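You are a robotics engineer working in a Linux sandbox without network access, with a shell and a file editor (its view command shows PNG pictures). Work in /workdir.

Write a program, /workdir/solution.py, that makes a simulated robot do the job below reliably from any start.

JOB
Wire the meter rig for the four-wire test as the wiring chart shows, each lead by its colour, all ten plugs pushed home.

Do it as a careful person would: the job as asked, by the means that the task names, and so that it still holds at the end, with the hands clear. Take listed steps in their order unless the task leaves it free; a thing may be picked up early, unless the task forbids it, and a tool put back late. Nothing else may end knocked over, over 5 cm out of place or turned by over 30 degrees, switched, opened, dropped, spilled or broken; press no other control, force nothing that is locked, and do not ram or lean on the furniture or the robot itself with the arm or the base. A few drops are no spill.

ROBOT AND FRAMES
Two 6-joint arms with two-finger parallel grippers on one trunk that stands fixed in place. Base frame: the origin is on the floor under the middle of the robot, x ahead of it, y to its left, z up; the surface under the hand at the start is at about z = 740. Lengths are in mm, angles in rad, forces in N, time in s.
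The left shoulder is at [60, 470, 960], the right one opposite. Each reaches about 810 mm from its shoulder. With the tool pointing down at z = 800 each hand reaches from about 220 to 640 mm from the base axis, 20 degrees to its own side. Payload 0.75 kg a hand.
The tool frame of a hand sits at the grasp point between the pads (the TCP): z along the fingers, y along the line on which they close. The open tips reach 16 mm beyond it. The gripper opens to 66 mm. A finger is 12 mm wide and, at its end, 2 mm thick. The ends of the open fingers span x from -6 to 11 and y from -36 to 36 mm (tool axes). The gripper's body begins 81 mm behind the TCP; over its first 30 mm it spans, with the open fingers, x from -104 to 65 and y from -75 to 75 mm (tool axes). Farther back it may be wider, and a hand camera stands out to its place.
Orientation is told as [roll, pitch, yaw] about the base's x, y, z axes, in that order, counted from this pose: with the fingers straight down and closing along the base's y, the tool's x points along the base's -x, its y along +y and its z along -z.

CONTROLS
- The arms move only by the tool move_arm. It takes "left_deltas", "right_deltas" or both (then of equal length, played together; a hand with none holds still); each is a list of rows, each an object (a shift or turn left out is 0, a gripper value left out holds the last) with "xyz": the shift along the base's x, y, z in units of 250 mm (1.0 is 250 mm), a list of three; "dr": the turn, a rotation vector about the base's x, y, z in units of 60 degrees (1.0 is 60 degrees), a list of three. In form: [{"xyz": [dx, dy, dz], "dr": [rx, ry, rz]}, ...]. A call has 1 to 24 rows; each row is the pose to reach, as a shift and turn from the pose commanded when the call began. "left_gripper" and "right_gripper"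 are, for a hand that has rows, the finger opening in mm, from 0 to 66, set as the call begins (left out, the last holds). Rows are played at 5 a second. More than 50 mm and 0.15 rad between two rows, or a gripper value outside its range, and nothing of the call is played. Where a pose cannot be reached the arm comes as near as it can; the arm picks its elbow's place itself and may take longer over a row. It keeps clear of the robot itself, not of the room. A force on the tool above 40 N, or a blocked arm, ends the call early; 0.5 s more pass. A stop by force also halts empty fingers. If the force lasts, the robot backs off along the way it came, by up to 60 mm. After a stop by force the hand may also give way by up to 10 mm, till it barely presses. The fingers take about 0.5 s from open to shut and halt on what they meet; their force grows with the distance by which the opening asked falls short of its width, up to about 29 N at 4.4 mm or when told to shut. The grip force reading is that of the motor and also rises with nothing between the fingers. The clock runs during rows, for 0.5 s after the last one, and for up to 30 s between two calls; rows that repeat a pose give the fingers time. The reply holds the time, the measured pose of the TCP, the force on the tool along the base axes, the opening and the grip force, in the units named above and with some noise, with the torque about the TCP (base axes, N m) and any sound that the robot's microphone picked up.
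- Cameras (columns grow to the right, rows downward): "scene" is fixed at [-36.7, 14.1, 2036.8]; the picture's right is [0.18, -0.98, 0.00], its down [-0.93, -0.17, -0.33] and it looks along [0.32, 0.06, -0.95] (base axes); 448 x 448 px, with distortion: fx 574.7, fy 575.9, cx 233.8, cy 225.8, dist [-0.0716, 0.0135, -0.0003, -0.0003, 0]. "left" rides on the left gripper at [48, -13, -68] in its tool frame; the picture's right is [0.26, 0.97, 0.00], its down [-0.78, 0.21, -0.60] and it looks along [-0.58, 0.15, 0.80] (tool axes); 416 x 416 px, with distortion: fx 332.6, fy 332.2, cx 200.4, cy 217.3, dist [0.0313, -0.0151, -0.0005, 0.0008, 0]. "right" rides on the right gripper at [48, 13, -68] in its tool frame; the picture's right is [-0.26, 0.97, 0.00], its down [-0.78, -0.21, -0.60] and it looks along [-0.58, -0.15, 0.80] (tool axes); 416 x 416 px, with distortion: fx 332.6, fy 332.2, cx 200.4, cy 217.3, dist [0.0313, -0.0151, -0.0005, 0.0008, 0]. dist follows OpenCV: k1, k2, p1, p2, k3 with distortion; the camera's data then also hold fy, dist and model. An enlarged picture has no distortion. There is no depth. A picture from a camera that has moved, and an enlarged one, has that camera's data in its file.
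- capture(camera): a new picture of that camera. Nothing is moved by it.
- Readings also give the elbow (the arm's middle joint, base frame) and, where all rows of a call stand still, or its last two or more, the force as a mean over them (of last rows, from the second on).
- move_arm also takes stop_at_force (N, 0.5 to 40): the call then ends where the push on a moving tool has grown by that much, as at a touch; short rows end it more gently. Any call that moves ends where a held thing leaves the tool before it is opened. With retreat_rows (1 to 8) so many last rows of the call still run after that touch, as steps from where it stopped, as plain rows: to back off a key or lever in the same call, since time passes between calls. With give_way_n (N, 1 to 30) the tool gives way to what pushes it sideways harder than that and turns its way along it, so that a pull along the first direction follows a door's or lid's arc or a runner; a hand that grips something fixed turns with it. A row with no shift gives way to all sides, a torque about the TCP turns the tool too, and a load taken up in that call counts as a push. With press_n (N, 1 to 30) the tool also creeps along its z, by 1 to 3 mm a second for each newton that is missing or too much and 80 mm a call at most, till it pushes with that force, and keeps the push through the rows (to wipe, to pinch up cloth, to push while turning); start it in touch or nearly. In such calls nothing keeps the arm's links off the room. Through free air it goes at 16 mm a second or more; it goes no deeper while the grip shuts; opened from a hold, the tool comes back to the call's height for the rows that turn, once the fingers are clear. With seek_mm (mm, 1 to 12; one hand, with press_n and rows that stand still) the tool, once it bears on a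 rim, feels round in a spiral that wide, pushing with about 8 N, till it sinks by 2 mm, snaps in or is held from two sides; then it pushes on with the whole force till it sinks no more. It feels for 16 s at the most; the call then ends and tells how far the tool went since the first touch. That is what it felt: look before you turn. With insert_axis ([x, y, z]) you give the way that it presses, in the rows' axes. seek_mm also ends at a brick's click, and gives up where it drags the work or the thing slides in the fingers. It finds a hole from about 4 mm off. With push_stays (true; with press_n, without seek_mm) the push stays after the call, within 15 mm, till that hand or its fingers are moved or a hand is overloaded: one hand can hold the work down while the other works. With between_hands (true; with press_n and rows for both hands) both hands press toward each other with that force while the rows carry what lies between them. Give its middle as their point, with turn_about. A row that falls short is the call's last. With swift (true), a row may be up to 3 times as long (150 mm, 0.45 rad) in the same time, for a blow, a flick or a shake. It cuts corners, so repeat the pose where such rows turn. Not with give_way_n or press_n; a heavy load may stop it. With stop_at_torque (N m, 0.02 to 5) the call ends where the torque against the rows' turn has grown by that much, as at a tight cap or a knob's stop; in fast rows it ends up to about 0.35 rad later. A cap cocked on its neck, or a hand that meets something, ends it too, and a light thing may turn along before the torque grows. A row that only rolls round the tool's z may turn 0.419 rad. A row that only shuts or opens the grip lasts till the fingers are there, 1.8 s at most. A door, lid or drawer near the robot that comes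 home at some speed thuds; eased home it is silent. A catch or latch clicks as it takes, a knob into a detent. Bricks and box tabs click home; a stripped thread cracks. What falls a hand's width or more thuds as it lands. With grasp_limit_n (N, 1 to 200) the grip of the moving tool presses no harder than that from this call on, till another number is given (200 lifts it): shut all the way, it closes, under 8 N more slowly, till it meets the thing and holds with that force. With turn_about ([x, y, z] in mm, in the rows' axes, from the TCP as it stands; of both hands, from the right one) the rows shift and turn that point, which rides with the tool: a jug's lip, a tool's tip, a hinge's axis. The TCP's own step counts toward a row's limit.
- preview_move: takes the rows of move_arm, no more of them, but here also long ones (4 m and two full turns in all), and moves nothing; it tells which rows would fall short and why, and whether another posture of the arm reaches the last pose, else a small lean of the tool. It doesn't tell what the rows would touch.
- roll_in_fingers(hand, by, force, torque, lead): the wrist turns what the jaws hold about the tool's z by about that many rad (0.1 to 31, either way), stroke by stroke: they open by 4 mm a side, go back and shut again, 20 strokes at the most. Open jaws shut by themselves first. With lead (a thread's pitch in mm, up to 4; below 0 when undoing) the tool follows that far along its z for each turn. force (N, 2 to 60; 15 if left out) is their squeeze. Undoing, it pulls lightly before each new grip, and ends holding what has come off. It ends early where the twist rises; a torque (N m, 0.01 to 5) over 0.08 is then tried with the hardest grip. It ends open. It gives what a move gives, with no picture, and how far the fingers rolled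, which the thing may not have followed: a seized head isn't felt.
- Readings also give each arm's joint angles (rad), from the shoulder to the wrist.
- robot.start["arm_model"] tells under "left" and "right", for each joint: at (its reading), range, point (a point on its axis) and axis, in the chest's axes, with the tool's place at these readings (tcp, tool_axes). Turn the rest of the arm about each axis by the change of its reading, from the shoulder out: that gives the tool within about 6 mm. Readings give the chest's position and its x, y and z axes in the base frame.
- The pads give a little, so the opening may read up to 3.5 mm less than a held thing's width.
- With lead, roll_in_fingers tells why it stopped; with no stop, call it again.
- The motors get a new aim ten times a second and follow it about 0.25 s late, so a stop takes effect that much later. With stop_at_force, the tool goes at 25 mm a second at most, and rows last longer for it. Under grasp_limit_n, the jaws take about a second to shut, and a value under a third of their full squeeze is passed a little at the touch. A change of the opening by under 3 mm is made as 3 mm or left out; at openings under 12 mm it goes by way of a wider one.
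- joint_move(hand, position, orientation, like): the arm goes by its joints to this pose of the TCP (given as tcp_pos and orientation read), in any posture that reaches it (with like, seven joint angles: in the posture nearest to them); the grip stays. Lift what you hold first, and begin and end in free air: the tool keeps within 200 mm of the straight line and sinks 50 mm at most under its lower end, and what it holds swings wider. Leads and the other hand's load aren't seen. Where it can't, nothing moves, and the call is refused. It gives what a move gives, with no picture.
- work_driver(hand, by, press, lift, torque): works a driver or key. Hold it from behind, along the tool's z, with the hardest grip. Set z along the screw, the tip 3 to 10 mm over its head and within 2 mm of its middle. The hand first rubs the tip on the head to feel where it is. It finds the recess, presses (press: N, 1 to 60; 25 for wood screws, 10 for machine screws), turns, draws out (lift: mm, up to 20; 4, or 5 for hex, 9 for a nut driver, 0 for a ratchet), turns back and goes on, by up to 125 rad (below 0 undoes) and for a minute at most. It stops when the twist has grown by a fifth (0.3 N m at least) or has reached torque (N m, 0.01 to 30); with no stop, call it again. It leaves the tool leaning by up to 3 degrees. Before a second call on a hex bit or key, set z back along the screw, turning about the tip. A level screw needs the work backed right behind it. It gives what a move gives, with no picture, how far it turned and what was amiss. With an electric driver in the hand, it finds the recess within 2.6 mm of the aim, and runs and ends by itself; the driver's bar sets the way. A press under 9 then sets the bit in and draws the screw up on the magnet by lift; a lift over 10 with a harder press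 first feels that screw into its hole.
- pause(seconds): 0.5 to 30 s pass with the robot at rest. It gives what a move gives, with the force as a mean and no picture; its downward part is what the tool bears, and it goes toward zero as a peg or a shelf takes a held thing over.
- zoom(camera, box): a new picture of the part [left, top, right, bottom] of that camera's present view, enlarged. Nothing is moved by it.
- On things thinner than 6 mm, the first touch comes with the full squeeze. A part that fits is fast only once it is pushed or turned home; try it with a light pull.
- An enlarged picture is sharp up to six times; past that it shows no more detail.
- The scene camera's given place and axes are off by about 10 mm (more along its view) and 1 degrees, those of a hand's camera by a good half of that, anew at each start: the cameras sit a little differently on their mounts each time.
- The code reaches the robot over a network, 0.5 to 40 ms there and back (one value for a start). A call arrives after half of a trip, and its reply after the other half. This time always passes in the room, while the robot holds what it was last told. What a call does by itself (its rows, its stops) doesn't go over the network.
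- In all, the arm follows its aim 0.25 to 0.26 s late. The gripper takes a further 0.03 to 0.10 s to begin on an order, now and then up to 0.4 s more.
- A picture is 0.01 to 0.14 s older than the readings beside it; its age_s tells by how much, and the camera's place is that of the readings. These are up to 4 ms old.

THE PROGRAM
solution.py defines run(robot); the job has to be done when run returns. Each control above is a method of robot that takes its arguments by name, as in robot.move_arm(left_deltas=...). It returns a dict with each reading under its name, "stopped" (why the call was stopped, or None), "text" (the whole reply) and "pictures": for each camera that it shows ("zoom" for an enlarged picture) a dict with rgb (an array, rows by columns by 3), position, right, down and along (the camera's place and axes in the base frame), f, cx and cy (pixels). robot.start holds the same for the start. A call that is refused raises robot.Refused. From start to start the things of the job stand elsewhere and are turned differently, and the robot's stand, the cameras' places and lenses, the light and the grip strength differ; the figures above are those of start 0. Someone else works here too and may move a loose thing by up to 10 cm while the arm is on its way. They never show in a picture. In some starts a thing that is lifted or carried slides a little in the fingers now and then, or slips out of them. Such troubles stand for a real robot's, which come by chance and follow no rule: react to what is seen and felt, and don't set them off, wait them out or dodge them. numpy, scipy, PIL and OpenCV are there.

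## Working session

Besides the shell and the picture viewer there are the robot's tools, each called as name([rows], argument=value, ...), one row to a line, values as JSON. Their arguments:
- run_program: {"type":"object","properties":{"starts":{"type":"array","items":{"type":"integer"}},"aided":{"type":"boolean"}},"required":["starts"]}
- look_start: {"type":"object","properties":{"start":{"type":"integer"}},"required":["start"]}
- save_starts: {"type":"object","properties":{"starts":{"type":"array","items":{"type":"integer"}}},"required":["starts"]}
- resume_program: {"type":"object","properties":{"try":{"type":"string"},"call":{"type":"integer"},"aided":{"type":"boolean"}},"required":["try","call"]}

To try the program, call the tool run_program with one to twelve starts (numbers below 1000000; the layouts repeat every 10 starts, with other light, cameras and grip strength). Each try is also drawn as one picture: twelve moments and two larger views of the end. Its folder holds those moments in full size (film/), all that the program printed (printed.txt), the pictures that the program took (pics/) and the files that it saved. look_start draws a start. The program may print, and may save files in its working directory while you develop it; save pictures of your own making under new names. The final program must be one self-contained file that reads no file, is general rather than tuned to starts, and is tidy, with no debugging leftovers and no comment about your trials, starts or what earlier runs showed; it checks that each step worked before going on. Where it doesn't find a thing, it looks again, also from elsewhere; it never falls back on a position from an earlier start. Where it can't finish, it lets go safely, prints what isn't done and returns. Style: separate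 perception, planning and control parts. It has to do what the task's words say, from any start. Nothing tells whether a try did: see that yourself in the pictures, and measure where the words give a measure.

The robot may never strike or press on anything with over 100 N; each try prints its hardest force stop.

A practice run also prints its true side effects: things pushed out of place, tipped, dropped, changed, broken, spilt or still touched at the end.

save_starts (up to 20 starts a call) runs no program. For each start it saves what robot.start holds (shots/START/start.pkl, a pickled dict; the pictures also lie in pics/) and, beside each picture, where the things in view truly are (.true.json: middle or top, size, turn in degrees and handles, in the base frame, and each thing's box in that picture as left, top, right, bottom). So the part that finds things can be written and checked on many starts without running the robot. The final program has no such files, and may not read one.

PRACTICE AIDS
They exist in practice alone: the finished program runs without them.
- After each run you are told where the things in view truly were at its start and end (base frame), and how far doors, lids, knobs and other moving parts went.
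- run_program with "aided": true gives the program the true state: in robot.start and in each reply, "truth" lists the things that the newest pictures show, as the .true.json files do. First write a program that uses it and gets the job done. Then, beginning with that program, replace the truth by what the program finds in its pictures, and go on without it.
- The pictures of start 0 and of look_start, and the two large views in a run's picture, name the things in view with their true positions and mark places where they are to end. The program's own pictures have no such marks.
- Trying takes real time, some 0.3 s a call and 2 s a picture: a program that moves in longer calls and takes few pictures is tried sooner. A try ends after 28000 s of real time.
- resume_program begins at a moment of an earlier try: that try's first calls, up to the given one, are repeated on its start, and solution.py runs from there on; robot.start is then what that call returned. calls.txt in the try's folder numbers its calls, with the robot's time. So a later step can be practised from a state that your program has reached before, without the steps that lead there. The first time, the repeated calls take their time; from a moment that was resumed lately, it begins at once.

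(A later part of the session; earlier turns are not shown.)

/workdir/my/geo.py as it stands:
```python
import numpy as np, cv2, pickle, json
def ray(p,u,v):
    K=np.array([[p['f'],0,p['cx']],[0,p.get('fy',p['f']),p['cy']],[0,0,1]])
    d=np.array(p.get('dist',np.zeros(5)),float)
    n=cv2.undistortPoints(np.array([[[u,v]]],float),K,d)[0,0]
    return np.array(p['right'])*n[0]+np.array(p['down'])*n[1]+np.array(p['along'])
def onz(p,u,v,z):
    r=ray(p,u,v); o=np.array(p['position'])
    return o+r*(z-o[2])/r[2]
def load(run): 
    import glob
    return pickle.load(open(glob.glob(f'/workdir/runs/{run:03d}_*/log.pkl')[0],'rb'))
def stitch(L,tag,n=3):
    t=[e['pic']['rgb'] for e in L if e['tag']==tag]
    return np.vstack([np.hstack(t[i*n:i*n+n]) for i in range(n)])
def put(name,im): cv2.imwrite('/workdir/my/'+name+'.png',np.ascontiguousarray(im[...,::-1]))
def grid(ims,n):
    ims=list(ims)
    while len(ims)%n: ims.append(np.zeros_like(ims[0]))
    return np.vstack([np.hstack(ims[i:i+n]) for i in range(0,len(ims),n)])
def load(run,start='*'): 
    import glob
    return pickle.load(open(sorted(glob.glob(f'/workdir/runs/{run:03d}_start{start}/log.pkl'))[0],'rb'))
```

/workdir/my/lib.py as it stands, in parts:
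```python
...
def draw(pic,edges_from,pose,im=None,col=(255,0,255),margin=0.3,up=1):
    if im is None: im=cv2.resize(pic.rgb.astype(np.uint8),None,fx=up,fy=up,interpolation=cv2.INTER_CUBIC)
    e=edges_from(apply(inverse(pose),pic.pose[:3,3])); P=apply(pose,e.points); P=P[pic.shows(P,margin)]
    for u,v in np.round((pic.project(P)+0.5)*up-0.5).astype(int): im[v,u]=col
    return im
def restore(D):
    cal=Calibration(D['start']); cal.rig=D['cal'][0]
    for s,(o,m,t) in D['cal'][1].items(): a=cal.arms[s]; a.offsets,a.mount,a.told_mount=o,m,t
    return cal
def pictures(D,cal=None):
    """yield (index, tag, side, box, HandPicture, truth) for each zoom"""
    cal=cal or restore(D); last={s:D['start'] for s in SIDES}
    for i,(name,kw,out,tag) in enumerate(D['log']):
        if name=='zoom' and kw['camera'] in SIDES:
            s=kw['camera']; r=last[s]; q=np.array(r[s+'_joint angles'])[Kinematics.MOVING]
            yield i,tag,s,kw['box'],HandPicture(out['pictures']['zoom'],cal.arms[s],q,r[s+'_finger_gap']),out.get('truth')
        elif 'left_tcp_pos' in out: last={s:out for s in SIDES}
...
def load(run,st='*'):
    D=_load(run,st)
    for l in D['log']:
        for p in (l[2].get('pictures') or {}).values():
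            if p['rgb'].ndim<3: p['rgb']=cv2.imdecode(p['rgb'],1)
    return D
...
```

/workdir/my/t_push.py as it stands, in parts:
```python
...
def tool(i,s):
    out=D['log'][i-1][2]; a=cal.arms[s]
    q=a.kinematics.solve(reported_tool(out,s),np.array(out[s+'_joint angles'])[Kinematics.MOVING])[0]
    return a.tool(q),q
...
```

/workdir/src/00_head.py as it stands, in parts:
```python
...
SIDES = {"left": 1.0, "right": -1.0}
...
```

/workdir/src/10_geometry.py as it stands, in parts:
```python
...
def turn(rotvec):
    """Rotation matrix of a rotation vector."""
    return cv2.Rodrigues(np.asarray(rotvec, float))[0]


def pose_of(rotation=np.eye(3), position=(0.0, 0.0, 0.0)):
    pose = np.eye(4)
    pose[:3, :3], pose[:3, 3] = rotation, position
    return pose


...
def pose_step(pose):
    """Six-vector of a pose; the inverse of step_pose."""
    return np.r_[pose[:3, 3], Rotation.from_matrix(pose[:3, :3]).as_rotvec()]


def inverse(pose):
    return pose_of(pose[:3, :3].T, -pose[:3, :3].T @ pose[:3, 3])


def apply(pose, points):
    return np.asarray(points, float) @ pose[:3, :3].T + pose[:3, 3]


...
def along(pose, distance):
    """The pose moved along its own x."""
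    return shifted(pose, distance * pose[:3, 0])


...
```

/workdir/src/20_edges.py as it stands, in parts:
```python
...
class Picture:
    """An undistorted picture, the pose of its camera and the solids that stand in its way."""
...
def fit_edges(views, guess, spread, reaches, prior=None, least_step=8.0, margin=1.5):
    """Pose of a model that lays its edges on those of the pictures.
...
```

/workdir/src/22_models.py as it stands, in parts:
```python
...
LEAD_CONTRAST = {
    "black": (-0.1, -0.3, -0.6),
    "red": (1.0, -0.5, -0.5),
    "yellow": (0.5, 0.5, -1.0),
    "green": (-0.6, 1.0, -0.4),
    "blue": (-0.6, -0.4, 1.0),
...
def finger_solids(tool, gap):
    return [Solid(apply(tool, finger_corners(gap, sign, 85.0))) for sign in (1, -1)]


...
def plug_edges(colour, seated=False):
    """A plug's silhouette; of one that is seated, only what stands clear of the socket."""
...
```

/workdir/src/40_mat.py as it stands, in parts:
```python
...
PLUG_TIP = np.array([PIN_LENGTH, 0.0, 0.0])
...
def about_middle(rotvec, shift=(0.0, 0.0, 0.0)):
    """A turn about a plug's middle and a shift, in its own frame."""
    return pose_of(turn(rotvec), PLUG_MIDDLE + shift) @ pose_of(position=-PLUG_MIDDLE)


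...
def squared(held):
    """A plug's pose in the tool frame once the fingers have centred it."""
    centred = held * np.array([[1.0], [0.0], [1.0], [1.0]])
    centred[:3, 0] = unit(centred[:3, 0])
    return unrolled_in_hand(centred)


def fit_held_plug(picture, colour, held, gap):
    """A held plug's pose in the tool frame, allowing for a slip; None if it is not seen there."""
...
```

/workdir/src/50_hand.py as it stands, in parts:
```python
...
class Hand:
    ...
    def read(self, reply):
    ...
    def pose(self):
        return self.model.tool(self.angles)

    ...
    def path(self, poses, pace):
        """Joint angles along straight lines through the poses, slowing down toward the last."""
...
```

View /workdir/my/show.png

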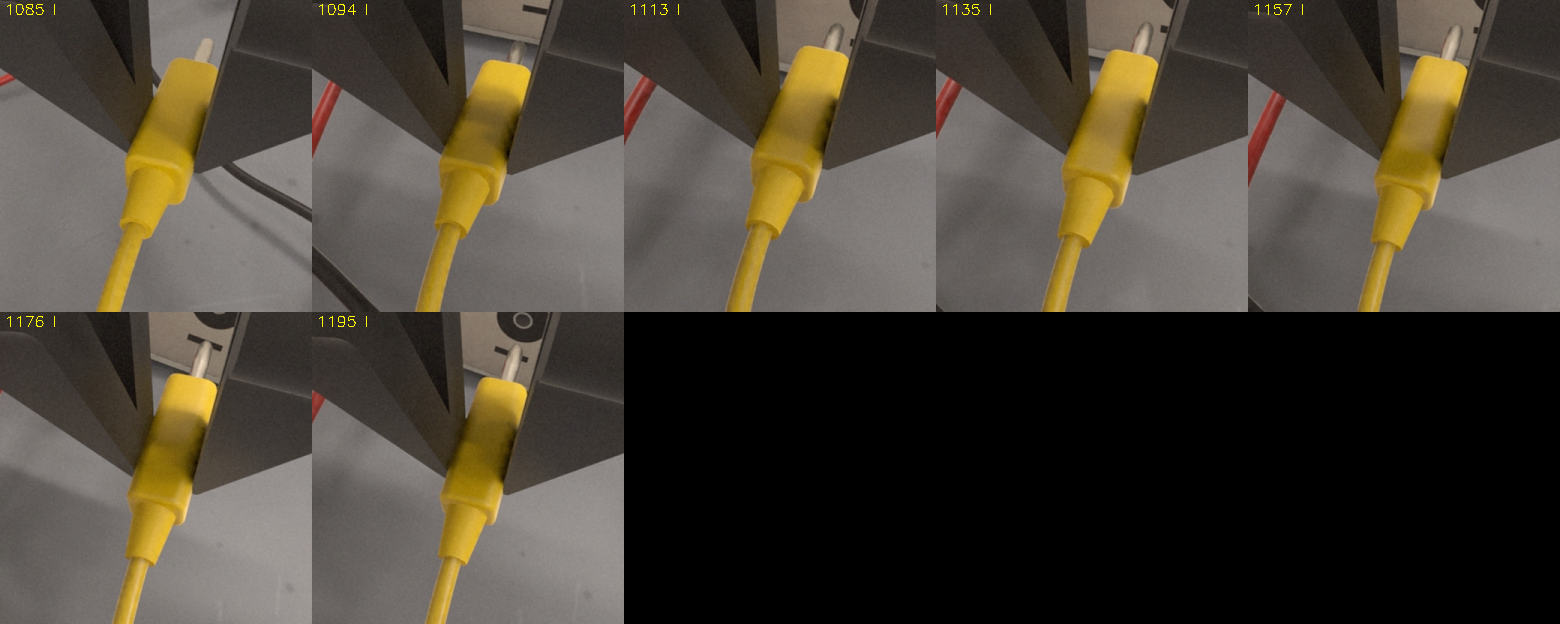

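```bash
cd /workdir && grep -h " held " runs/030_start18/dbg.txt | cut -c1-120 | head -60; ls runs | tail -8; python3 - <<'P'
exec(open('my/lib.py').read())
D=load(30,18); cal=restore(D)
for i,tag,s,box,p,tr in pictures(D,cal):
    if i in (1085,1094,1113): print(i,box,p.f,[t for t in tr if t['name'].endswith('plug') and 'yellow' in t['name']])
P
```

```text
[142]   held (141, 0.88, array([ 2.32,  0.18, -0.68,  0.48, -1.59, -0.3 ])) 10.9
[176]   held (139, 0.88, array([-0.42,  0.08,  0.08,  0.44, -1.03, -0.26])) 10.9
[209]   held (146, 0.92, array([ 0.54,  0.29,  0.71,  3.53, -0.32,  0.28])) 11.3
[222]   held (142, 0.9, array([-0.18,  0.3 ,  0.12,  3.93,  0.29,  0.35])) 11.3
[274]   held (118, 1.0, array([ 0.76,  0.06,  0.02, -4.08, -0.02, -0.15])) 10.9
[286]   held (118, 1.0, array([-0.07, -0.02, -0.09, -3.78, -0.13, -0.42])) 10.9
[350]   held (153, 0.95, array([ 1.16,  0.17, -0.38, -0.71, -0.81, -0.04])) 10.9
[384]   held (148, 0.9, array([ 0.4 ,  0.17,  0.38, -0.18, -0.81, -0.01])) 10.9
[416]   held (134, 0.77, array([-0.96,  0.29, -0.58,  6.19,  6.08,  1.18])) 10.9
[450]   held (123, 0.82, array([ 0.77, -0.33,  0.97,  0.4 , -0.11, -0.68])) 10.9
[459]   held (98, 0.72, array([-1.  , -0.62, -1.12, -1.73,  4.93, -1.69])) 10.9
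[483]   held (110, 0.72, array([ 1.23, -0.14,  2.32, -1.14, -9.14,  0.14])) 10.9
[562]   held (144, 0.86, array([ 0.8 ,  0.41,  1.14,  0.29, -1.29,  0.99])) 10.9
[572]   held (141, 0.83, array([ 0.33,  0.45, -0.17,  0.24, -0.82,  0.86])) 10.9
[626]   held (133, 0.85, array([-0.33, -0.21, -0.61,  0.96, -0.39, -0.36])) 10.9
[638]   held (137, 0.87, array([-0.01, -0.24, -0.  ,  0.39, -0.31, -0.5 ])) 10.9
[692]   held (157, 0.8, array([-1.58,  0.25, -1.22, 21.47,  1.5 , -0.44])) 12.1
[731]   held (128, 0.84, array([ 0.47, -0.25,  1.22, 30.03,  0.  , -0.56])) 13.3
[744]   held (115, 0.78, array([-0.04, -0.43,  0.06, 29.67, -0.25, -0.9 ])) 13.3
[793]   held (139, 0.74, array([-1.25,  0.12, -0.11, -1.11,  5.47,  1.06])) 11.7
[860]   held (128, 0.85, array([-0.11, -0.4 ,  1.16, 54.53, -1.39,  0.14])) 13.3
[869]   held (126, 0.84, array([ -0.13,  -0.37,   0.22, -35.91,  -0.06,  -0.59])) 13.3
[921]   held (149, 0.78, array([-0.6 ,  0.  , -1.01, -8.03,  0.43,  0.73])) 11.7
[958]   held (111, 0.93, array([ 2.82,  0.22,  0.69,  1.02, -2.15,  1.02])) 10.9
[971]   held (121, 0.82, array([-1.02, -0.26, -1.  , -0.92,  3.95, -0.42])) 10.9
[998]   held (104, 0.83, array([ 0.98,  0.27,  2.15,  1.42, -6.37,  1.17])) 10.9
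[1046]   held (137, 0.99, array([ 0.53, -0.07, -0.89,  1.17,  0.69,  0.16])) 10.9
[1086]   held (128, 0.81, array([-0.17, -0.12,  1.07, -1.3 , -0.74, -0.79])) 10.9
[1095]   held (116, 0.73, array([-0.55,  0.72, -2.23, -0.87,  6.18,  1.45])) 10.9
[1114]   held (121, 0.68, array([-0.71,  0.2 ,  2.8 ,  6.41, -1.59,  1.21])) 10.9
[1136]   held (131, 0.71, array([-0.24,  0.28,  2.  ,  7.09, -5.29,  1.53])) 10.9
[1158]   held (143, 0.71, array([ 0.1 ,  0.35,  1.4 ,  8.55, -3.14,  1.64])) 10.9
[1177]   held (142, 0.73, array([-0.52,  0.25,  1.29,  5.58, -4.34,  1.4 ])) 10.9
[1196]   held (133, 0.76, array([ 0.22,  0.21,  0.35,  3.33, -2.39,  0.92])) 10.9
[1252]   held (121, 0.81, array([ 0.14,  0.31,  0.59, -1.65,  0.16,  0.43])) 10.9
[1260]   held (125, 0.84, array([-0.07,  0.28,  0.18, -1.67, -0.04,  0.48])) 10.9
[1313]   held (126, 0.82, array([-0.58, -0.14,  0.53,  1.93, -0.3 , -0.32])) 10.9
[1350]   held (176, 0.9, array([ 0.85,  0.34, -0.7 ,  8.91, -1.25,  0.7 ])) 12.1
[1360]   held (160, 0.86, array([-0.13,  0.28,  0.11,  9.86,  0.01,  0.5 ])) 11.7
027_start11
028_start11
029_start11
030_start11
030_start12
030_start13
030_start18
030_start9
1085 [109, 50, 327, 268] 637.3 [{'name': 'yellow plug', 'centre': [370.0, 49.0, 803.0], 'size': [12.0, 12.0, 57.0], 'yaw': -50.0, 'tilt': 91, 'foot_top_z': [796.0, 809.0]}, {'name': 'yellow plug', 'centre': [450.0, -241.0, 747.0], 'size': [12.0, 12.0, 57.0], 'yaw': -135.0, 'tilt': 90, 'foot_top_z': [740.0, 754.0]}]
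1094 [109, 50, 329, 270] 631.7 [{'name': 'yellow plug', 'centre': [451.0, 123.0, 774.0], 'size': [12.0, 12.0, 57.0], 'yaw': -90.0, 'tilt': 86, 'foot_top_z': [766.0, 782.0]}, {'name': 'yellow plug', 'centre': [426.0, -189.0, 747.0], 'size': [12.0, 12.0, 57.0], 'yaw': -155.0, 'tilt': 90, 'foot_top_z': [741.0, 754.0]}]
1113 [116, 52, 324, 260] 667.5 [{'name': 'yellow plug', 'centre': [462.0, 131.0, 769.0], 'size': [12.0, 12.0, 57.0], 'yaw': -90.0, 'tilt': 102, 'foot_top_z': [757.0, 781.0]}, {'name': 'yellow plug', 'centre': [426.0, -188.0, 747.0], 'size': [12.0, 12.0, 57.0], 'yaw': -157.0, 'tilt': 90, 'foot_top_z': [741.0, 753.0]}]
```

```bash
cd /workdir && cat src/24_rig.py src/30_calibration.py src/43_chart.py
```

```text
# ======================================================================
# Perception: finding the rig
# ======================================================================


def rig_patches(spacing=9):
    """Points on the rig's top, on its front and on the mat before it, with their rough colours."""
    points, colours = [], []
    for on_top, (low, high) in ((True, (0, RIG_DEPTH)), (False, (RIG_FOOT, RIG_TOP))):
        canvas = np.zeros((int(high - low), int(2 * RIG_HALF), 3), np.uint8)
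        shapes = [(bar(y, 0.0, width, 999.0), colour) for y, width, colour in RIG_BOXES]
        shapes += sorted(((polygon, colour) for top, polygon, colour, _ in rig_prints() if top == on_top),
                         key=lambda shape: -np.ptp(shape[0], axis=0).prod())
        for polygon, colour in shapes:
            cv2.fillPoly(canvas, [np.int32(np.round(polygon + (RIG_HALF, -low)))], colour)
        canvas = cv2.blur(canvas, (spacing, spacing)) * (1.0 if on_top else 0.75)
        v, y = np.mgrid[spacing // 2:len(canvas):spacing, spacing // 2:canvas.shape[1]:spacing].reshape(2, -1)
        level = np.full(len(y), RIG_TOP if on_top else 0.0)
        points.append(np.c_[v + low, y - RIG_HALF, level] if on_top else np.c_[level, y - RIG_HALF, v + low])
        colours.append(canvas[v, y])
    x, y = np.mgrid[-40:0:2 * spacing, -RIG_HALF - 40:RIG_HALF + 40:spacing].reshape(2, -1)
    points.append(np.c_[x, y, np.full(len(x), RIG_FOOT)])
    colours.append(np.tile(MAT, (len(x), 1)))
    return np.vstack(points), np.vstack(colours).astype(np.float32)


def tones(colours):
    """Brightness and two stressed colour differences."""
    return colours @ np.float32([[0.33, 1.0, -0.5], [0.33, -1.0, -0.5], [0.33, 0.0, 1.0]])


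class RigSearch:
    """Finds the rig in one picture by the colours of its boxes."""

    def __init__(self, picture):
        self.picture = picture
        self.points, colours = rig_patches()
        self.tones = tones(colours)
        self.clear = picture.clear_map()

    def likeness(self, poses):
        """Correlation of the picture with the rig at each pose, lessened where little of it shows."""
        pixels = self.picture.project(self.points @ poses[:, :3, :3].transpose(0, 2, 1) + poses[:, None, :3, 3])
        seen = tones(self.picture.sample(pixels, 3.0))
        weight = cv2.remap(self.clear, pixels.astype(np.float32), None, cv2.INTER_NEAREST)[..., None]
        count = weight.sum(1, keepdims=True) + 1.0
        seen, known = (weight * (t - (weight * t).sum(1, keepdims=True) / count) for t in (seen, self.tones))
        match = (seen * known).sum((1, 2)) / np.sqrt((seen ** 2).sum((1, 2)) * (known ** 2).sum((1, 2)) + 1.0)
        return match * np.minimum(count.ravel() / (0.35 * len(self.points)), 1.0)

    def polish(self, pose):
        """The likest pose nearby, found by ever smaller steps."""
        middle = apply(inverse(pose), self.picture.pose[:3, 3]) * Y
        for size in (8.0, 4.0, 2.0):
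            steps = np.vstack([np.zeros(6), np.eye(6), -np.eye(6)]) * size / (1, 1, 1, 150, 150, 150)
            moves = np.array([pose_of(position=middle) @ step_pose(s) @ pose_of(position=-middle) for s in steps])
            for _ in range(8):
                best = np.argmax(self.likeness(pose @ moves))
                pose = pose @ moves[best]
                if best == 0:
                    break
        return pose

    def candidates(self, count=3):
        poses, scores = [], []
        for heading in np.radians(np.arange(-24, 25, 8)):
            for x in np.arange(400.0, 700.0, 14.0):
                row = np.array([flat_pose(x, y, SOCKET_Z, heading) for y in np.arange(-210.0, 211.0, 14.0)])
                poses.extend(row)
                scores.extend(self.likeness(row))
        chosen = []
        for index in np.argsort(scores)[::-1]:
            if all(np.linalg.norm(poses[index][:3, 3] - other[:3, 3]) > 50.0 for other in chosen):
                chosen.append(poses[index])
                yield self.polish(poses[index])
            if len(chosen) == count:
                return


def fit_rig(pictures, guess, doubt):
    """Fit of the rig's prints, starting within doubt mm of the guess; None if they do not agree."""
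    reaches = [reach for reach in (16.0, 11.0, 7.0, 4.5, 3.0) if reach <= doubt] + [2.0, 1.2, 0.7]
    spread = np.r_[np.full(3, 2.0 * doubt), np.full(3, doubt / 100.0)]
    fit = fit_edges([(picture, rig_edges) for picture in pictures], guess, spread, reaches, margin=2.5)
    return fit if fit.found >= 100 and fit.share >= 0.75 else None


def find_rig(overview, details):
    for guess in RigSearch(overview).candidates():
        fit = fit_rig(details, guess, 7.0)
        if fit:
            return fit
    return None
# ======================================================================
# Perception: where the hands, their cameras and the rig truly are
# ======================================================================


def reported_tool(reply, side):
    rotation = Rotation.from_euler("xyz", reply[f"{side}_orientation"]).as_matrix() @ FINGERS_DOWN
    return pose_of(rotation, reply[f"{side}_tcp_pos"])


def whitener(fit, floor, frame=np.eye(4)):
    """Matrix that scales a step of the fitted pose to unit noise, adding a floor of noise in a frame."""
    rotation, position = frame[:3, :3], frame[:3, 3]
    carry = np.block([[rotation, np.cross(position, rotation.T).T], [np.zeros((3, 3)), rotation]])
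    covariance = np.linalg.inv(fit.information + 1e-6 * np.eye(6)) + carry @ np.diag(np.square(floor)) @ carry.T
    return np.linalg.inv(np.linalg.cholesky(covariance))


class ArmModel:
    """One arm's joint readings are off by constant offsets, and its camera is off its told mount."""

    def __init__(self, start, side):
        self.kinematics, self.sign = Kinematics(start, side), SIDES[side]
        self.offsets = np.zeros(6)
        self.told_mount = inverse(reported_tool(start, side)) @ reported_camera(start["pictures"][side])
        self.told_count = 1
        self.mount = self.told_mount.copy()

    def tool(self, angles):
        return self.kinematics.forward(angles + self.offsets)

    def solve(self, pose, guess):
        angles, miss = self.kinematics.solve(pose, guess + self.offsets)
        return angles - self.offsets, miss

    def bend(self, pose):
        """The elbow's angle with the tool at that pose, which is small at a long reach; zero beyond reach."""
        if abs(tool_heading(pose)) > WIDEST_HEADING:
            return 0.0
        angles, miss = self.solve(pose, self.kinematics.EASY + np.eye(6)[5] * self.sign * tool_heading(pose))
        return angles[2] if miss < 0.1 else 0.0

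    def note_mount(self, tool, camera):
        """Average the rounding out of the told mount."""
        self.told_count += 1
        self.told_mount = blend(self.told_mount, inverse(tool) @ camera, 1.0 / self.told_count)

    def angles_at(self, camera, guess):
        """The joint readings that go with a reported camera pose."""
        return self.kinematics.solve(camera @ inverse(self.told_mount), guess)[0]


class HandPicture(Picture):
    """A picture of a hand's camera, placed by the model of its arm."""

    def __init__(self, data, model, angles, gap):
        self.data, self.told = data, reported_camera(data)
        self.angles = model.angles_at(self.told, angles)
        self.tool = model.tool(self.angles)
        super().__init__(data, self.tool @ model.mount, finger_solids(self.tool, gap))


def fit_fingers(overview, details, gap, mount):
    """Fit of the tool's pose in its camera's frame; None if the fingers do not stand out."""
    spread, pose = [8.0] * 3 + [0.012] * 3, inverse(mount)
    for pictures, reaches in (([overview], (14, 10, 6, 4, 2, 1)), (details, (2, 1, 0.6, 0.4, 0.4))):
        views = [(Picture(picture.data, np.eye(4)), finger_edges(gap)) for picture in pictures]
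        fit = fit_edges(views, pose, spread, reaches, prior=inverse(mount))
        pose = fit.pose
    return fit if fit.found >= 150 and fit.share >= 0.9 else None


Sighting = namedtuple("Sighting", "side camera angles rig whitener")


class Calibration:
    """Fits joint offsets, camera mounts and the rig's pose to what the hand cameras have seen."""

    def __init__(self, start):
        self.arms = {side: ArmModel(start, side) for side in SIDES}
        self.fingers, self.sightings, self.rig = {}, [], None

    def mat_z(self, x, y):
        """The height of the mat, on which the rig stands."""
        normal, foot = self.rig[:3, 2], apply(self.rig, RIG_FOOT * Z)
        return foot[2] - normal[0] * (x - foot[0]) - normal[1] * (y - foot[1])

    def socket(self, index):
        """The pose of a plug that is home in a socket."""
        return self.rig @ pose_of(position=SOCKET_Y[index] * Y)

    def add_fingers(self, side, fit):
        """Take the tool's pose as seen from its camera."""
        self.fingers[side] = fit.pose, whitener(fit, [0.1] * 3 + [0.003] * 3)
        self.arms[side].mount = inverse(fit.pose)

    def add_sighting(self, side, picture, fit):
        seen = inverse(picture.pose) @ fit.pose
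        noise = whitener(fit, [0.15] * 3 + [0.001] * 3, inverse(seen))
        self.sightings.append(Sighting(side, picture.told, picture.angles, seen, noise))
        if self.rig is None:
            self.rig = flat_pose(*fit.pose[:2, 3], SOCKET_Z, heading_of(fit.pose))

    def solve(self):
        """Update the estimates; returns each sighting's remaining miss in units of its noise."""
        angles = [self.arms[s.side].angles_at(s.camera, s.angles) for s in self.sightings]

        def unpack(change):
            arms = {side: (self.arms[side].offsets + part[:6], self.arms[side].mount @ step_pose(part[6:]))
                    for side, part in zip(SIDES, change[6:].reshape(2, 12))}
            return self.rig @ step_pose(change[:6]), arms

        def misses(change):
            rig, arms = unpack(change)
            parts = []
            for sighting, reading in zip(self.sightings, angles):
                offsets, mount = arms[sighting.side]
                camera = self.arms[sighting.side].kinematics.forward(reading + offsets) @ mount
                parts.append(sighting.whitener @ pose_step(inverse(camera @ sighting.rig) @ rig))
            for side, (offsets, mount) in arms.items():
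                tool, noise = self.fingers.get(side, (inverse(self.arms[side].mount), np.eye(6)))
                parts += [noise @ pose_step(inverse(mount @ tool)), offsets / 0.03]
            return np.concatenate(parts + [rig[2, :2] / 0.001, [(rig[2, 3] - SOCKET_Z) / 5.0]])

        scale = np.r_[POSE_SCALE, np.tile(np.r_[np.full(6, 0.005), POSE_SCALE], 2)]
        change = np.zeros(30)
        for _ in range(3):
            miss = misses(change)
            slopes = np.transpose([misses(change + 0.01 * step) - miss for step in np.diag(scale)]) / 0.01
            weights = np.ones(len(miss))
            for _ in range(4):
                step = np.linalg.lstsq(slopes * weights[:, None], -miss * weights, rcond=None)[0]
                weights = 1.0 / np.sqrt(1.0 + ((miss + slopes @ step) / 4.0) ** 2)
            change += step * scale
            if np.abs(step).max() < 1.0:
                break
        left = np.linalg.norm(misses(change)[:6 * len(angles)].reshape(-1, 6), axis=1)
        self.rig, arms = unpack(change)
        for side, (offsets, mount) in arms.items():
            self.arms[side].offsets, self.arms[side].mount = offsets, mount
        return left
# ======================================================================
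# Perception: the wiring chart
# ======================================================================

CHART_BEHIND = 235.0


def strokes_along(colours, shown):
    """Where a line of samples, a millimetre apart, crosses the strokes of leads, and their colours."""
    shares = lead_shares(colours, median_filter(colours, (61, 1)))
    strokes = []
    for colour, share in shares.items():
        edges = np.flatnonzero(np.diff(np.r_[False, (share > 0.5) & shown, False]))
        strokes += [((first + last) / 2, colour) for first, last in edges.reshape(-1, 2) if 3 <= last - first <= 14]
    return sorted(strokes)


def wiring_in(strokes):
    """The colours of ten strokes that are spaced like the sockets and hold each lead twice; None if there are none."""
    for first in range(len(strokes) - len(SOCKET_Y) + 1):
        places, colours = zip(*strokes[first:first + len(SOCKET_Y)])
        if set(Counter(colours).values()) == {2}:
            misses = np.polyval(np.polyfit(SOCKET_Y, places, 2), SOCKET_Y) - places
            if np.abs(misses).max() < 0.012 * np.ptp(places):
                return colours
    return None


def read_chart(picture, rig):
    """The colour that the chart behind the rig shows for each socket; None if the picture does not tell."""
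    aside, votes = np.arange(450.0, -450.0, -1.0), Counter()
    for slope in np.arange(-0.09, 0.1, 0.03):
        up = np.arange(40.0, 240.0, 3.0)[:, None] + slope * aside
        points = apply(rig, np.stack(np.broadcast_arrays(CHART_BEHIND, aside, up), axis=-1))
        lines = zip(picture.sample(picture.project(points), 0.6), picture.shows(points, 2.0))
        votes.update(filter(None, (wiring_in(strokes_along(*line)) for line in lines)))
    debug('chart', votes.most_common(3))
    return next((wiring for wiring, count in votes.items() if count >= 3 and count > 0.8 * votes.total()), None)
```

```bash
cd /workdir && ls my exp runs | tr '\n' ' '; cat my/geo.py | head -40; cat my/t_held*.py 2>/dev/null | head -60
```

```text
exp: base.py cal.py e10.py e11.py e12.py e13.py e14.py e2.py e3.py e4.py e5.py e6.py e7.py e8.py e9.py kin.py par.py res.py res0.py spy.py  my: a.png b.png blk.pkl blkc.pkl blkset.py cal1.pkl cal1.py calls.py ed.py fing.py fing2.py forces.py frame.pkl geo.py id1.py id2.py ins.py lib.py meas.py miss.pkl push.pkl push2.pkl pushA.npy pushdata.py pushes.py pushheld.py pushreg.py pushreg2.py rect.npz rect.py ride.pkl rigposes.pkl scenes0.png scenes1.png scenes2.png scenes3.png seat.png seg.sh sfm.pkl sfm.py show.png show.py stiff.pkl stiff.py stiff2.py stuck.py sum.py t_blk.py t_blk2.py t_blk3.py t_blk4.py t_chart.py t_col.py t_cord.py t_cov.py t_det.py t_det2.py t_fing.py t_lay.py t_miss.py t_mv.py t_mv2.py t_plan.py t_plug.py t_plug2.py t_push.py t_reach.py t_ride.py t_ride2.py t_rig.py t_s.py t_s2.py t_search.py t_seat.py t_seat2.py t_stand.py t_starts.py t_sv.py t_tug.py t_z.py tilts.py tilts2.py top.py track.py track2.py v11.py v11b.py v11c.py  runs: 002_start1 003_start0 004_start0 005_start0 006_start0 007_start0 007_start1 007_start2 008_start0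 008_start6 009_start0 010_start0 011_start0 012_start0 013_start1 013_start14 013_start15 013_start17 013_start19 013_start2 013_start3 013_start6 014_start0 015_start0 016_start1 016_start3 016_start4 017_start4 018_start2 018_start5 018_start6 018_start7 018_start8 018_start9 019_start9 020_start9 021_start6 022_start2 023_start2 024_start0 024_start1 024_start3 024_start7 025_start11 025_start12 025_start14 025_start15 025_start16 025_start18 026_start12 027_start11 028_start11 029_start11 030_start11 030_start12 030_start13 030_start18 030_start9 import numpy as np, cv2, pickle, json
def ray(p,u,v):
    K=np.array([[p['f'],0,p['cx']],[0,p.get('fy',p['f']),p['cy']],[0,0,1]])
    d=np.array(p.get('dist',np.zeros(5)),float)
    n=cv2.undistortPoints(np.array([[[u,v]]],float),K,d)[0,0]
    return np.array(p['right'])*n[0]+np.array(p['down'])*n[1]+np.array(p['along'])
def onz(p,u,v,z):
    r=ray(p,u,v); o=np.array(p['position'])
    return o+r*(z-o[2])/r[2]
def load(run): 
    import glob
    return pickle.load(open(glob.glob(f'/workdir/runs/{run:03d}_*/log.pkl')[0],'rb'))
def stitch(L,tag,n=3):
    t=[e['pic']['rgb'] for e in L if e['tag']==tag]
    return np.vstack([np.hstack(t[i*n:i*n+n]) for i in range(n)])
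def put(name,im): cv2.imwrite('/workdir/my/'+name+'.png',np.ascontiguousarray(im[...,::-1]))
def grid(ims,n):
    ims=list(ims)
    while len(ims)%n: ims.append(np.zeros_like(ims[0]))
    return np.vstack([np.hstack(ims[i:i+n]) for i in range(0,len(ims),n)])
def load(run,start='*'): 
    import glob
    return pickle.load(open(sorted(glob.glob(f'/workdir/runs/{run:03d}_start{start}/log.pkl'))[0],'rb'))
```

```bash
cd /workdir && cat > my/heldset.py <<'P'
exec(open('my/lib.py').read())
import re,os
def true_pose(t):
    h=np.radians(t['yaw']+90); p=np.radians(t['tilt']-90)
    return along(pose_of(turn(h*Z)@turn(p*Y),t['centre']),13.5)
def heldset():
    if os.path.exists('my/held.pkl'): return pickle.load(open('my/held.pkl','rb'))
    out=[]
    for d in sorted(glob.glob('runs/02[45]_*')+glob.glob('runs/030_*')):
        run,st=map(int,re.findall(r'\d+',d)); D=load(run,st); cal=restore(D)
        lines={int(m[1])-1:l for l in open(d+'/dbg.txt') for m in [re.match(r'\[(\d+)\]\s+held',l)] if m}
        for i,tag,s,box,p,tr in pictures(D,cal):
            if i not in lines: continue
            T=[t for t in tr or [] if t['name'].endswith('plug')]
            if not T: continue
            t=min(T,key=lambda t:np.linalg.norm(t['centre']-p.tool[:3,3]))
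            if np.linalg.norm(t['centre']-p.tool[:3,3])>30: continue
            gap=float(lines[i].split()[-1])
            data=dict(p.data,rgb=cv2.imencode('.jpg',p.data['rgb'],[cv2.IMWRITE_JPEG_QUALITY,98,cv2.IMWRITE_JPEG_SAMPLING_FACTOR,cv2.IMWRITE_JPEG_SAMPLING_FACTOR_444])[1])
            out.append(dict(run=run,st=st,i=i,side=s,colour=t['name'].split()[0],gap=gap,data=data,pose=p.pose,tool=p.tool,true=true_pose(t),line=lines[i].strip()))
    pickle.dump(out,open('my/held.pkl','wb')); return out
def pic_of(e):
    p=Picture(dict(e['data'],rgb=cv2.imdecode(e['data']['rgb'],1)),e['pose'],finger_solids(e['tool'],e['gap'])); p.tool=e['tool']; return p
P
cat > my/t_held.py <<'P'
exec(open('my/heldset.py').read())
S=[e for e in heldset() if e['gap']<11.5]; print(len(S))
res=[]
for e in S[::2]:
    p=pic_of(e); true=squared(inverse(p.tool)@e['true']); r=[]
    for dp,dz in ((0,0),(0.1,1.5),(-0.1,-1.5)):
        f=fit_held_plug(p,e['colour'],true@about_middle(dp*Y,dz*Z),e['gap'])
        if f is None: r+= [np.nan]*2; continue
        d=pose_step(inverse(true)@f); r+=[np.degrees(d[4]),apply(inverse(true)@f,PLUG_TIP)[2]]
    res.append(r); e['r']=np.array(r)
res=np.array(res); print('nan',np.isnan(res).sum(0)); print('med',np.nanmedian(res,0),'p90abs',np.nanpercentile(abs(res),90,axis=0))
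for c in LEAD_CONTRAST:
    for s in SIDES:
        r=np.array([e['r'] for e in S[::2] if e['colour']==c and e['side']==s])
        if len(r): print(c,s,len(r),np.nanmedian(r,0),(abs(r[:,::2])>3).sum(0))
for e in S[::2]:
    if np.nanmax(abs(e['r'][::2]))>3: print(e['run'],e['st'],e['i'],e['colour'],e['side'],e['r'].round(1))
P
time python3 my/t_held.py
```

```text
396
nan [ 7  7 10 10 10 10]
med [-0.06  1.66  0.23  1.52 -0.17  1.7 ] p90abs [13.36  6.88 10.38  5.46 11.64  6.69]
black left 30 [1.27 0.92 1.33 0.94 1.21 0.98] [ 8  8 10]
black right 14 [1.23 2.22 0.27 2.09 0.08 2.14] [5 3 4]
red left 30 [-0.2   2.12  1.    1.8  -0.18  2.12] [17 17 16]
red right 1 [-0.56  1.2  -0.5   1.23 -0.6   1.2 ] [0 0 0]
yellow left 38 [-0.12  1.59  0.36  1.3  -0.16  1.65] [13 13 13]
yellow right 19 [-0.19  1.62 -0.15  1.63 -0.2   1.65] [8 7 8]
green left 16 [-0.06  2.03  1.07  1.85 -0.06  2.05] [7 7 7]
green right 16 [-0.68  2.11 -0.36  1.18 -0.75  2.11] [7 6 7]
blue left 13 [-1.07  1.85  1.89  1.87 -0.31  1.02] [8 8 8]
blue right 21 [-0.75  1.64 -0.53  1.63 -0.54  1.66] [4 3 4]
24 0 270 red left [ 3.9 -0.2  3.9 -0.2  3.9 -0.2]
24 0 380 blue right [-6.7  5.1 -2.7  4.1 -6.8  5.1]
24 0 443 blue left [-3.5  4.9 -3.6  5.  -3.6  5. ]
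24 0 486 blue right [-3.6  2.6  0.2  1.7 -4.5  2.9]
24 0 582 green right [ 5.6 -0.5  5.6 -0.5  5.6 -0.5]
24 0 754 green left [-10.1   8.6  -9.9   8.6 -10.    8.6]
24 0 883 black right [-22.8  10.    nan   nan -23.2  10. ]
24 1 184 red left [-4.1  4.4 -4.1  4.3 -4.3  4.4]
24 1 326 red left [ 3.3 -0.4  3.6 -0.4  3.2 -0.3]
24 1 392 green left [ 3.  -0.7  3.2 -0.7  3.  -0.7]
24 1 1101 blue left [-5.7  4.4 -5.7  4.4 -5.8  4.4]
24 1 1599 black left [-6.6  3.5 -3.3  2.8 -6.6  3.5]
24 3 138 black left [3.2 1.8 3.2 1.9 3.2 1.9]
24 3 520 black right [3.6 2.2 3.6 2.2 3.5 2.2]
24 3 949 black left [-13.1  10.7 -13.   10.7 -13.2  10.6]
24 7 188 red left [-3.6  1.2 -3.6  1.2 -3.9  1.1]
24 7 318 blue right [ 0.9 -1.1  7.3 -2.5  0.5 -1. ]
24 7 475 green right [ 3.9 -2.5  3.9 -2.5  3.7 -2.5]
24 7 537 green left [ 5.7 -3.8  5.7 -3.7  5.7 -3.8]
24 7 573 green left [-13.4   4.1 -11.8   4.2 -18.7   7.4]
25 11 237 red left [ 2.9 -0.8  3.  -0.8  3.  -0.8]
25 11 372 blue right [ 6.4 -1.6  6.4 -1.6  6.3 -1.6]
25 11 976 black left [-1.2  3.2 -6.3  4.  -6.4  4. ]
25 11 1219 black left [ 1.9  0.8  0.3  2.3 -4.7  3.1]
25 12 140 black left [-4.   3.4 -3.9  3.4 -4.   3.4]
25 12 188 red left [35.9 -3.7 17.8 -7.   4.7 -0.8]
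25 12 756 red left [-6.7  4.4 -7.2  4.6 -7.4  4.6]
25 12 911 black right [3.1 0.2 3.2 0.3 3.  0.3]
25 12 1160 green left [ 7.7 -1.8  7.5 -1.8  7.7 -1.8]
25 12 1289 black left [-21.4   8.1   nan   nan -21.8   8.1]
25 12 1547 yellow left [ 4.  -0.2  4.2 -0.1  4.  -0.2]
25 12 1585 yellow left [-18.1  10.1 -10.5   7.3 -18.1  10.1]
25 12 1970 red left [-6.6  4.6 -6.7  4.5 -6.8  4.5]
25 14 274 red left [3.3 3.4 3.3 3.4 3.3 3.4]
25 14 343 yellow right [4.8 2.7 4.9 2.7 4.7 2.7]
25 14 448 blue left [6.9 2.  7.  2.  7.  2. ]
25 14 970 yellow right [-4.9  7.4 -0.4  5.9 -5.   7.4]
25 14 1017 yellow left [-1.   4.2 -0.1  3.6 -5.   7.1]
25 15 248 red left [3.  1.8 3.  1.8 3.  1.8]
25 15 315 blue left [ 7.4 -0.   7.4 -0.   7.4  0. ]
25 15 884 yellow left [5.  0.9 5.1 0.9 5.  1. ]
25 16 460 green left [ 3.2 -0.9  3.2 -0.9  3.2 -0.9]
25 16 601 green right [ 4.6 -1.5  4.7 -1.5  4.6 -1.5]
25 16 846 yellow right [ 5.1 -0.4  5.  -0.4  5.  -0.4]
25 16 1007 black right [-5.8  3.2 -3.2  2.7 -5.8  3.3]
25 18 215 red left [-10.2   4.5 -10.1   4.5 -10.2   4.5]
25 18 261 red left [-9.4  3.8  1.3 -0.1 -9.   3.9]
25 18 393 blue left [ 8.8 -1.4  8.9 -1.4  8.5 -1.4]
25 18 505 green right [ 6.  -1.1  6.  -1.1  5.9 -1.1]
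25 18 604 green left [-19.   11.2 -10.    8.4 -19.2  11.1]
25 18 727 yellow left [-24.4  11.2  11.9  -5.3  -9.    4.1]
25 18 769 yellow left [-21.7  11.1  10.9  -2.5 -22.2  11.4]
25 18 888 yellow right [-11.6   6.7  -7.4   5.5 -12.5   6.7]
30 11 207 red left [ 3.  -0.4  3.  -0.4  3.  -0.4]
30 11 428 blue left [-20.6   8.4 -13.8  10.7 -20.4   8. ]
30 11 557 green right [-12.5  11.3 -12.3  11.2 -11.9  11.1]
30 11 603 green right [-17.4  12.9 -16.1  12.4 -18.7  13.4]
30 11 1147 yellow left [14.3 -6.  14.5 -5.9 14.1 -5.9]
30 11 1575 black left [11.9 -4.4 12.  -4.4 11.4 -4.4]
30 12 250 red left [-6.2  4.6 -6.2  4.6 -6.2  4.6]
30 12 473 yellow left [11.6 -3.5 11.6 -3.5 11.5 -3.5]
30 12 646 yellow left [-17.2  10.  -17.    9.9 -20.1  10.8]
30 12 900 yellow right [-17.9   7.4 -31.   15.6 -31.   15.8]
30 12 1093 blue left [ 22.  -11.3  21.9 -11.2  21.7 -11.2]
30 12 1131 blue left [-17.6   8.7 -14.8   8.9 -16.4   7.8]
30 12 1268 yellow right [ 5.8 -3.8  4.  -1.3  3.1 -0.2]
30 12 1999 yellow left [-31.4  13.5 -40.   18.4 -31.   14.1]
30 13 205 red left [3.2 2.2 3.2 2.2 3.2 2.2]
30 13 266 red left [3.6 1.2 3.6 1.2 3.6 1.2]
30 13 743 yellow left [ 5.2 -0.2  5.6 -0.3  5.2 -0.2]
30 18 221 red left [ 3.9 -1.2  4.3 -1.3  3.8 -1.2]
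30 18 285 red left [-10.1   5.   -6.8   4.1 -10.2   5. ]
30 18 482 black right [14.1 -6.5 -1.2  3.   nan  nan]
30 18 571 black left [ 7.4 -3.5  7.6 -3.4  7.3 -3.5]
30 18 637 blue right [10.3 -4.7 10.3 -4.7 10.4 -4.7]
30 18 970 green right [-18.6   6.9   nan   nan -11.9   3.8]
30 18 1045 yellow right [ 3.6 -0.4  3.5 -0.5  3.5 -0.4]
30 18 1094 yellow left [ 7.2 -2.4  7.3 -2.3  7.2 -2.4]
30 18 1135 yellow left [ 17.2  -8.3  17.3  -5.8 -14.1   6.7]
30 18 1176 yellow left [-19.7  10.7  11.1  -2.5   nan   nan]
30 18 1312 yellow right [-3.8  2.9 -3.7  2.9 -3.8  2.9]
30 9 680 black left [ 5.7 -3.4  5.8 -3.4  5.6 -3.4]/workdir/my/t_held.py:17: RuntimeWarning: All-NaN slice encountered
  if np.nanmax(abs(e['r'][::2]))>3: print(e['run'],e['st'],e['i'],e['colour'],e['side'],e['r'].round(1))

real	0m59.267s
user	0m57.822s
sys	0m0.848s
```

```bash
cd /workdir && cat > my/t_held2.py <<'P'
exec(open('my/heldset.py').read())
S=[e for e in heldset() if e['gap']<11.5]
n=0
for e in S:
    tp=np.degrees(np.arcsin(-e['true'][2,0]))
    if abs(tp)<5.5: continue
    p=pic_of(e); out=[]
    for sign in (1,-1):
        T=e['true'] if sign>0 else e['true']@pose_of(position=(-13.5,0,0))@pose_of(turn(-2*np.radians(tp)*Y))@pose_of(position=(13.5,0,0))
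        true=squared(inverse(p.tool)@T)
        f=fit_edges([(p,plug_edges(e['colour']))],p.tool@true,(1.0,0.4,1.0,0.08,0.01,0.03),(1.5,1.0,0.6,0.4),margin=0.8)
        out.append((f.found,round(f.share,2)))
    print(e['run'],e['st'],e['i'],e['colour'],e['side'],round(tp),out, 'FLIP'*(out[1][0]>out[0][0]))
    n+=1
    if n>45: break
P
time python3 my/t_held2.py
```

```text
24 0 961 black left -6 [(29, 0.24), (22, 0.17)] 
24 0 977 black left 7 [(29, 0.21), (40, 0.35)] FLIP
24 1 586 blue left -13 [(22, 0.11), (52, 0.29)] FLIP
24 3 949 black left 6 [(39, 0.4), (34, 0.23)] 
24 7 573 green left 9 [(52, 0.41), (125, 0.71)] FLIP
25 11 427 blue left 6 [(82, 0.61), (131, 0.95)] FLIP
25 12 1323 black right -6 [(34, 0.23), (36, 0.21)] FLIP
25 12 1513 yellow left -6 [(77, 0.49), (110, 0.77)] FLIP
25 12 1585 yellow left 9 [(60, 0.58), (54, 0.35)] 
25 15 411 blue right -20 [(9, 0.08), (53, 0.56)] FLIP
25 18 261 red left 6 [(73, 0.9), (30, 0.32)] 
25 18 604 green left 9 [(23, 0.23), (91, 0.61)] FLIP
25 18 727 yellow left 16 [(85, 0.77), (19, 0.15)] 
25 18 748 yellow left 14 [(68, 0.64), (35, 0.24)] 
25 18 769 yellow left 15 [(38, 0.38), (43, 0.29)] FLIP
25 18 791 yellow left 14 [(38, 0.34), (50, 0.33)] FLIP
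25 18 888 yellow right 6 [(72, 0.66), (76, 0.59)] FLIP
30 11 557 green right 9 [(64, 0.44), (94, 0.58)] FLIP
30 11 579 green right 12 [(49, 0.37), (87, 0.5)] FLIP
30 11 603 green right 12 [(46, 0.34), (113, 0.64)] FLIP
30 11 623 green right 10 [(74, 0.48), (100, 0.55)] FLIP
30 11 1147 yellow left -8 [(65, 0.43), (123, 0.9)] FLIP
30 11 1575 black left -6 [(31, 0.21), (45, 0.3)] FLIP
30 12 300 yellow left -11 [(43, 0.22), (114, 0.87)] FLIP
30 12 473 yellow left -6 [(100, 0.55), (134, 0.83)] FLIP
30 12 622 yellow left 17 [(14, 0.15), (108, 0.59)] FLIP
30 12 646 yellow left 11 [(53, 0.4), (84, 0.47)] FLIP
30 12 1051 black left 6 [(19, 0.13), (28, 0.3)] FLIP
30 12 1093 blue left -11 [(65, 0.32), (165, 0.98)] FLIP
30 12 1131 blue left 11 [(32, 0.28), (76, 0.45)] FLIP
30 12 2022 yellow left 14 [(27, 0.19), (89, 0.54)] FLIP
30 12 2047 yellow left 12 [(30, 0.18), (47, 0.33)] FLIP
30 12 2070 yellow left 14 [(29, 0.16), (54, 0.37)] FLIP
30 18 482 black right 11 [(73, 0.65), (35, 0.28)] 
30 18 997 green right 9 [(35, 0.29), (85, 0.75)] FLIP
30 18 1113 yellow left 12 [(79, 0.71), (33, 0.24)] 
30 18 1135 yellow left 14 [(68, 0.67), (38, 0.26)] 
30 18 1157 yellow left 14 [(77, 0.63), (35, 0.23)] 
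30 18 1176 yellow left 13 [(49, 0.48), (39, 0.27)] 
30 18 1195 yellow left 10 [(52, 0.43), (33, 0.23)] 
30 9 850 red left -7 [(58, 0.38), (48, 0.27)] 
real	0m1.744s
user	0m1.826s
sys	0m0.110s
```

```bash
cd /workdir && cat > my/t_held3.py <<'P'
exec(open('my/heldset.py').read())
S=heldset(); ims=[]
for run,st,i in ((30,18,1094),(30,18,1135),(25,18,748)):
    e=[e for e in S if (e['run'],e['st'],e['i'])==(run,st,i)][0]; p=pic_of(e); print(e['line'])
    tp=np.degrees(np.arcsin(-e['true'][2,0]))
    for pitch in (tp,0,-tp):
        T=e['true']@pose_of(position=(-13.5,0,0))@pose_of(turn(np.radians(pitch-tp)*Y))@pose_of(position=(13.5,0,0))
        true=squared(inverse(p.tool)@T)
        f=fit_edges([(p,plug_edges(e['colour']))],p.tool@true,(3.0,0.4,3.0,0.08,0.15,0.03),(4.0,2.0,1.0,0.6,0.4),margin=0.8)
        print(i,round(pitch),f.found,round(f.share,2),'world pitch',np.degrees(np.arcsin(-f.pose[2,0])).round(1),'centre-true',(apply(f.pose,-13.5*X)-apply(e['true'],-13.5*X)).round(1),'roll',np.degrees(pose_step(inverse(p.tool@true)@f.pose)[3]).round(1))
        im=draw(p,plug_edges(e['colour']),f.pose,margin=0.8)
        ims.append(np.ascontiguousarray(im[::-1,::-1]))
put('show',grid(ims,3))
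P
python3 my/t_held3.py
```

```text
[1095]   held (116, 0.73, array([-0.55,  0.72, -2.23, -0.87,  6.18,  1.45])) 10.9
1094 -4 4 0.03 world pitch -1.1 centre-true [-0.3  3.1  0.8] roll 0.0
1094 0 11 0.08 world pitch -3.3 centre-true [-1.8  3.2  1.4] roll 0.5
1094 4 13 0.07 world pitch -2.2 centre-true [-5.9  3.   4.8] roll -4.0
[1136]   held (131, 0.71, array([-0.24,  0.28,  2.  ,  7.09, -5.29,  1.53])) 10.9
1135 14 85 0.58 world pitch 1.6 centre-true [-4.4  3.3  0.8] roll 3.8
1135 0 127 0.7 world pitch -6.5 centre-true [-9.4  2.6  2.4] roll 6.9
1135 -14 134 0.72 world pitch -6.9 centre-true [-9.6  2.6  2.4] roll 7.3
[749]   held (138, 0.72, array([ 0.13,  0.34,  1.77,  7.37, -4.98,  1.55])) 10.9
748 14 41 0.27 world pitch 11.8 centre-true [-8.8  2.7  4.3] roll 0.4
748 0 71 0.5 world pitch -2.3 centre-true [-5.3  3.   0. ] roll -7.5
748 -14 16 0.09 world pitch -7.2 centre-true [-7.6  3.   7.7] roll -2.6
```

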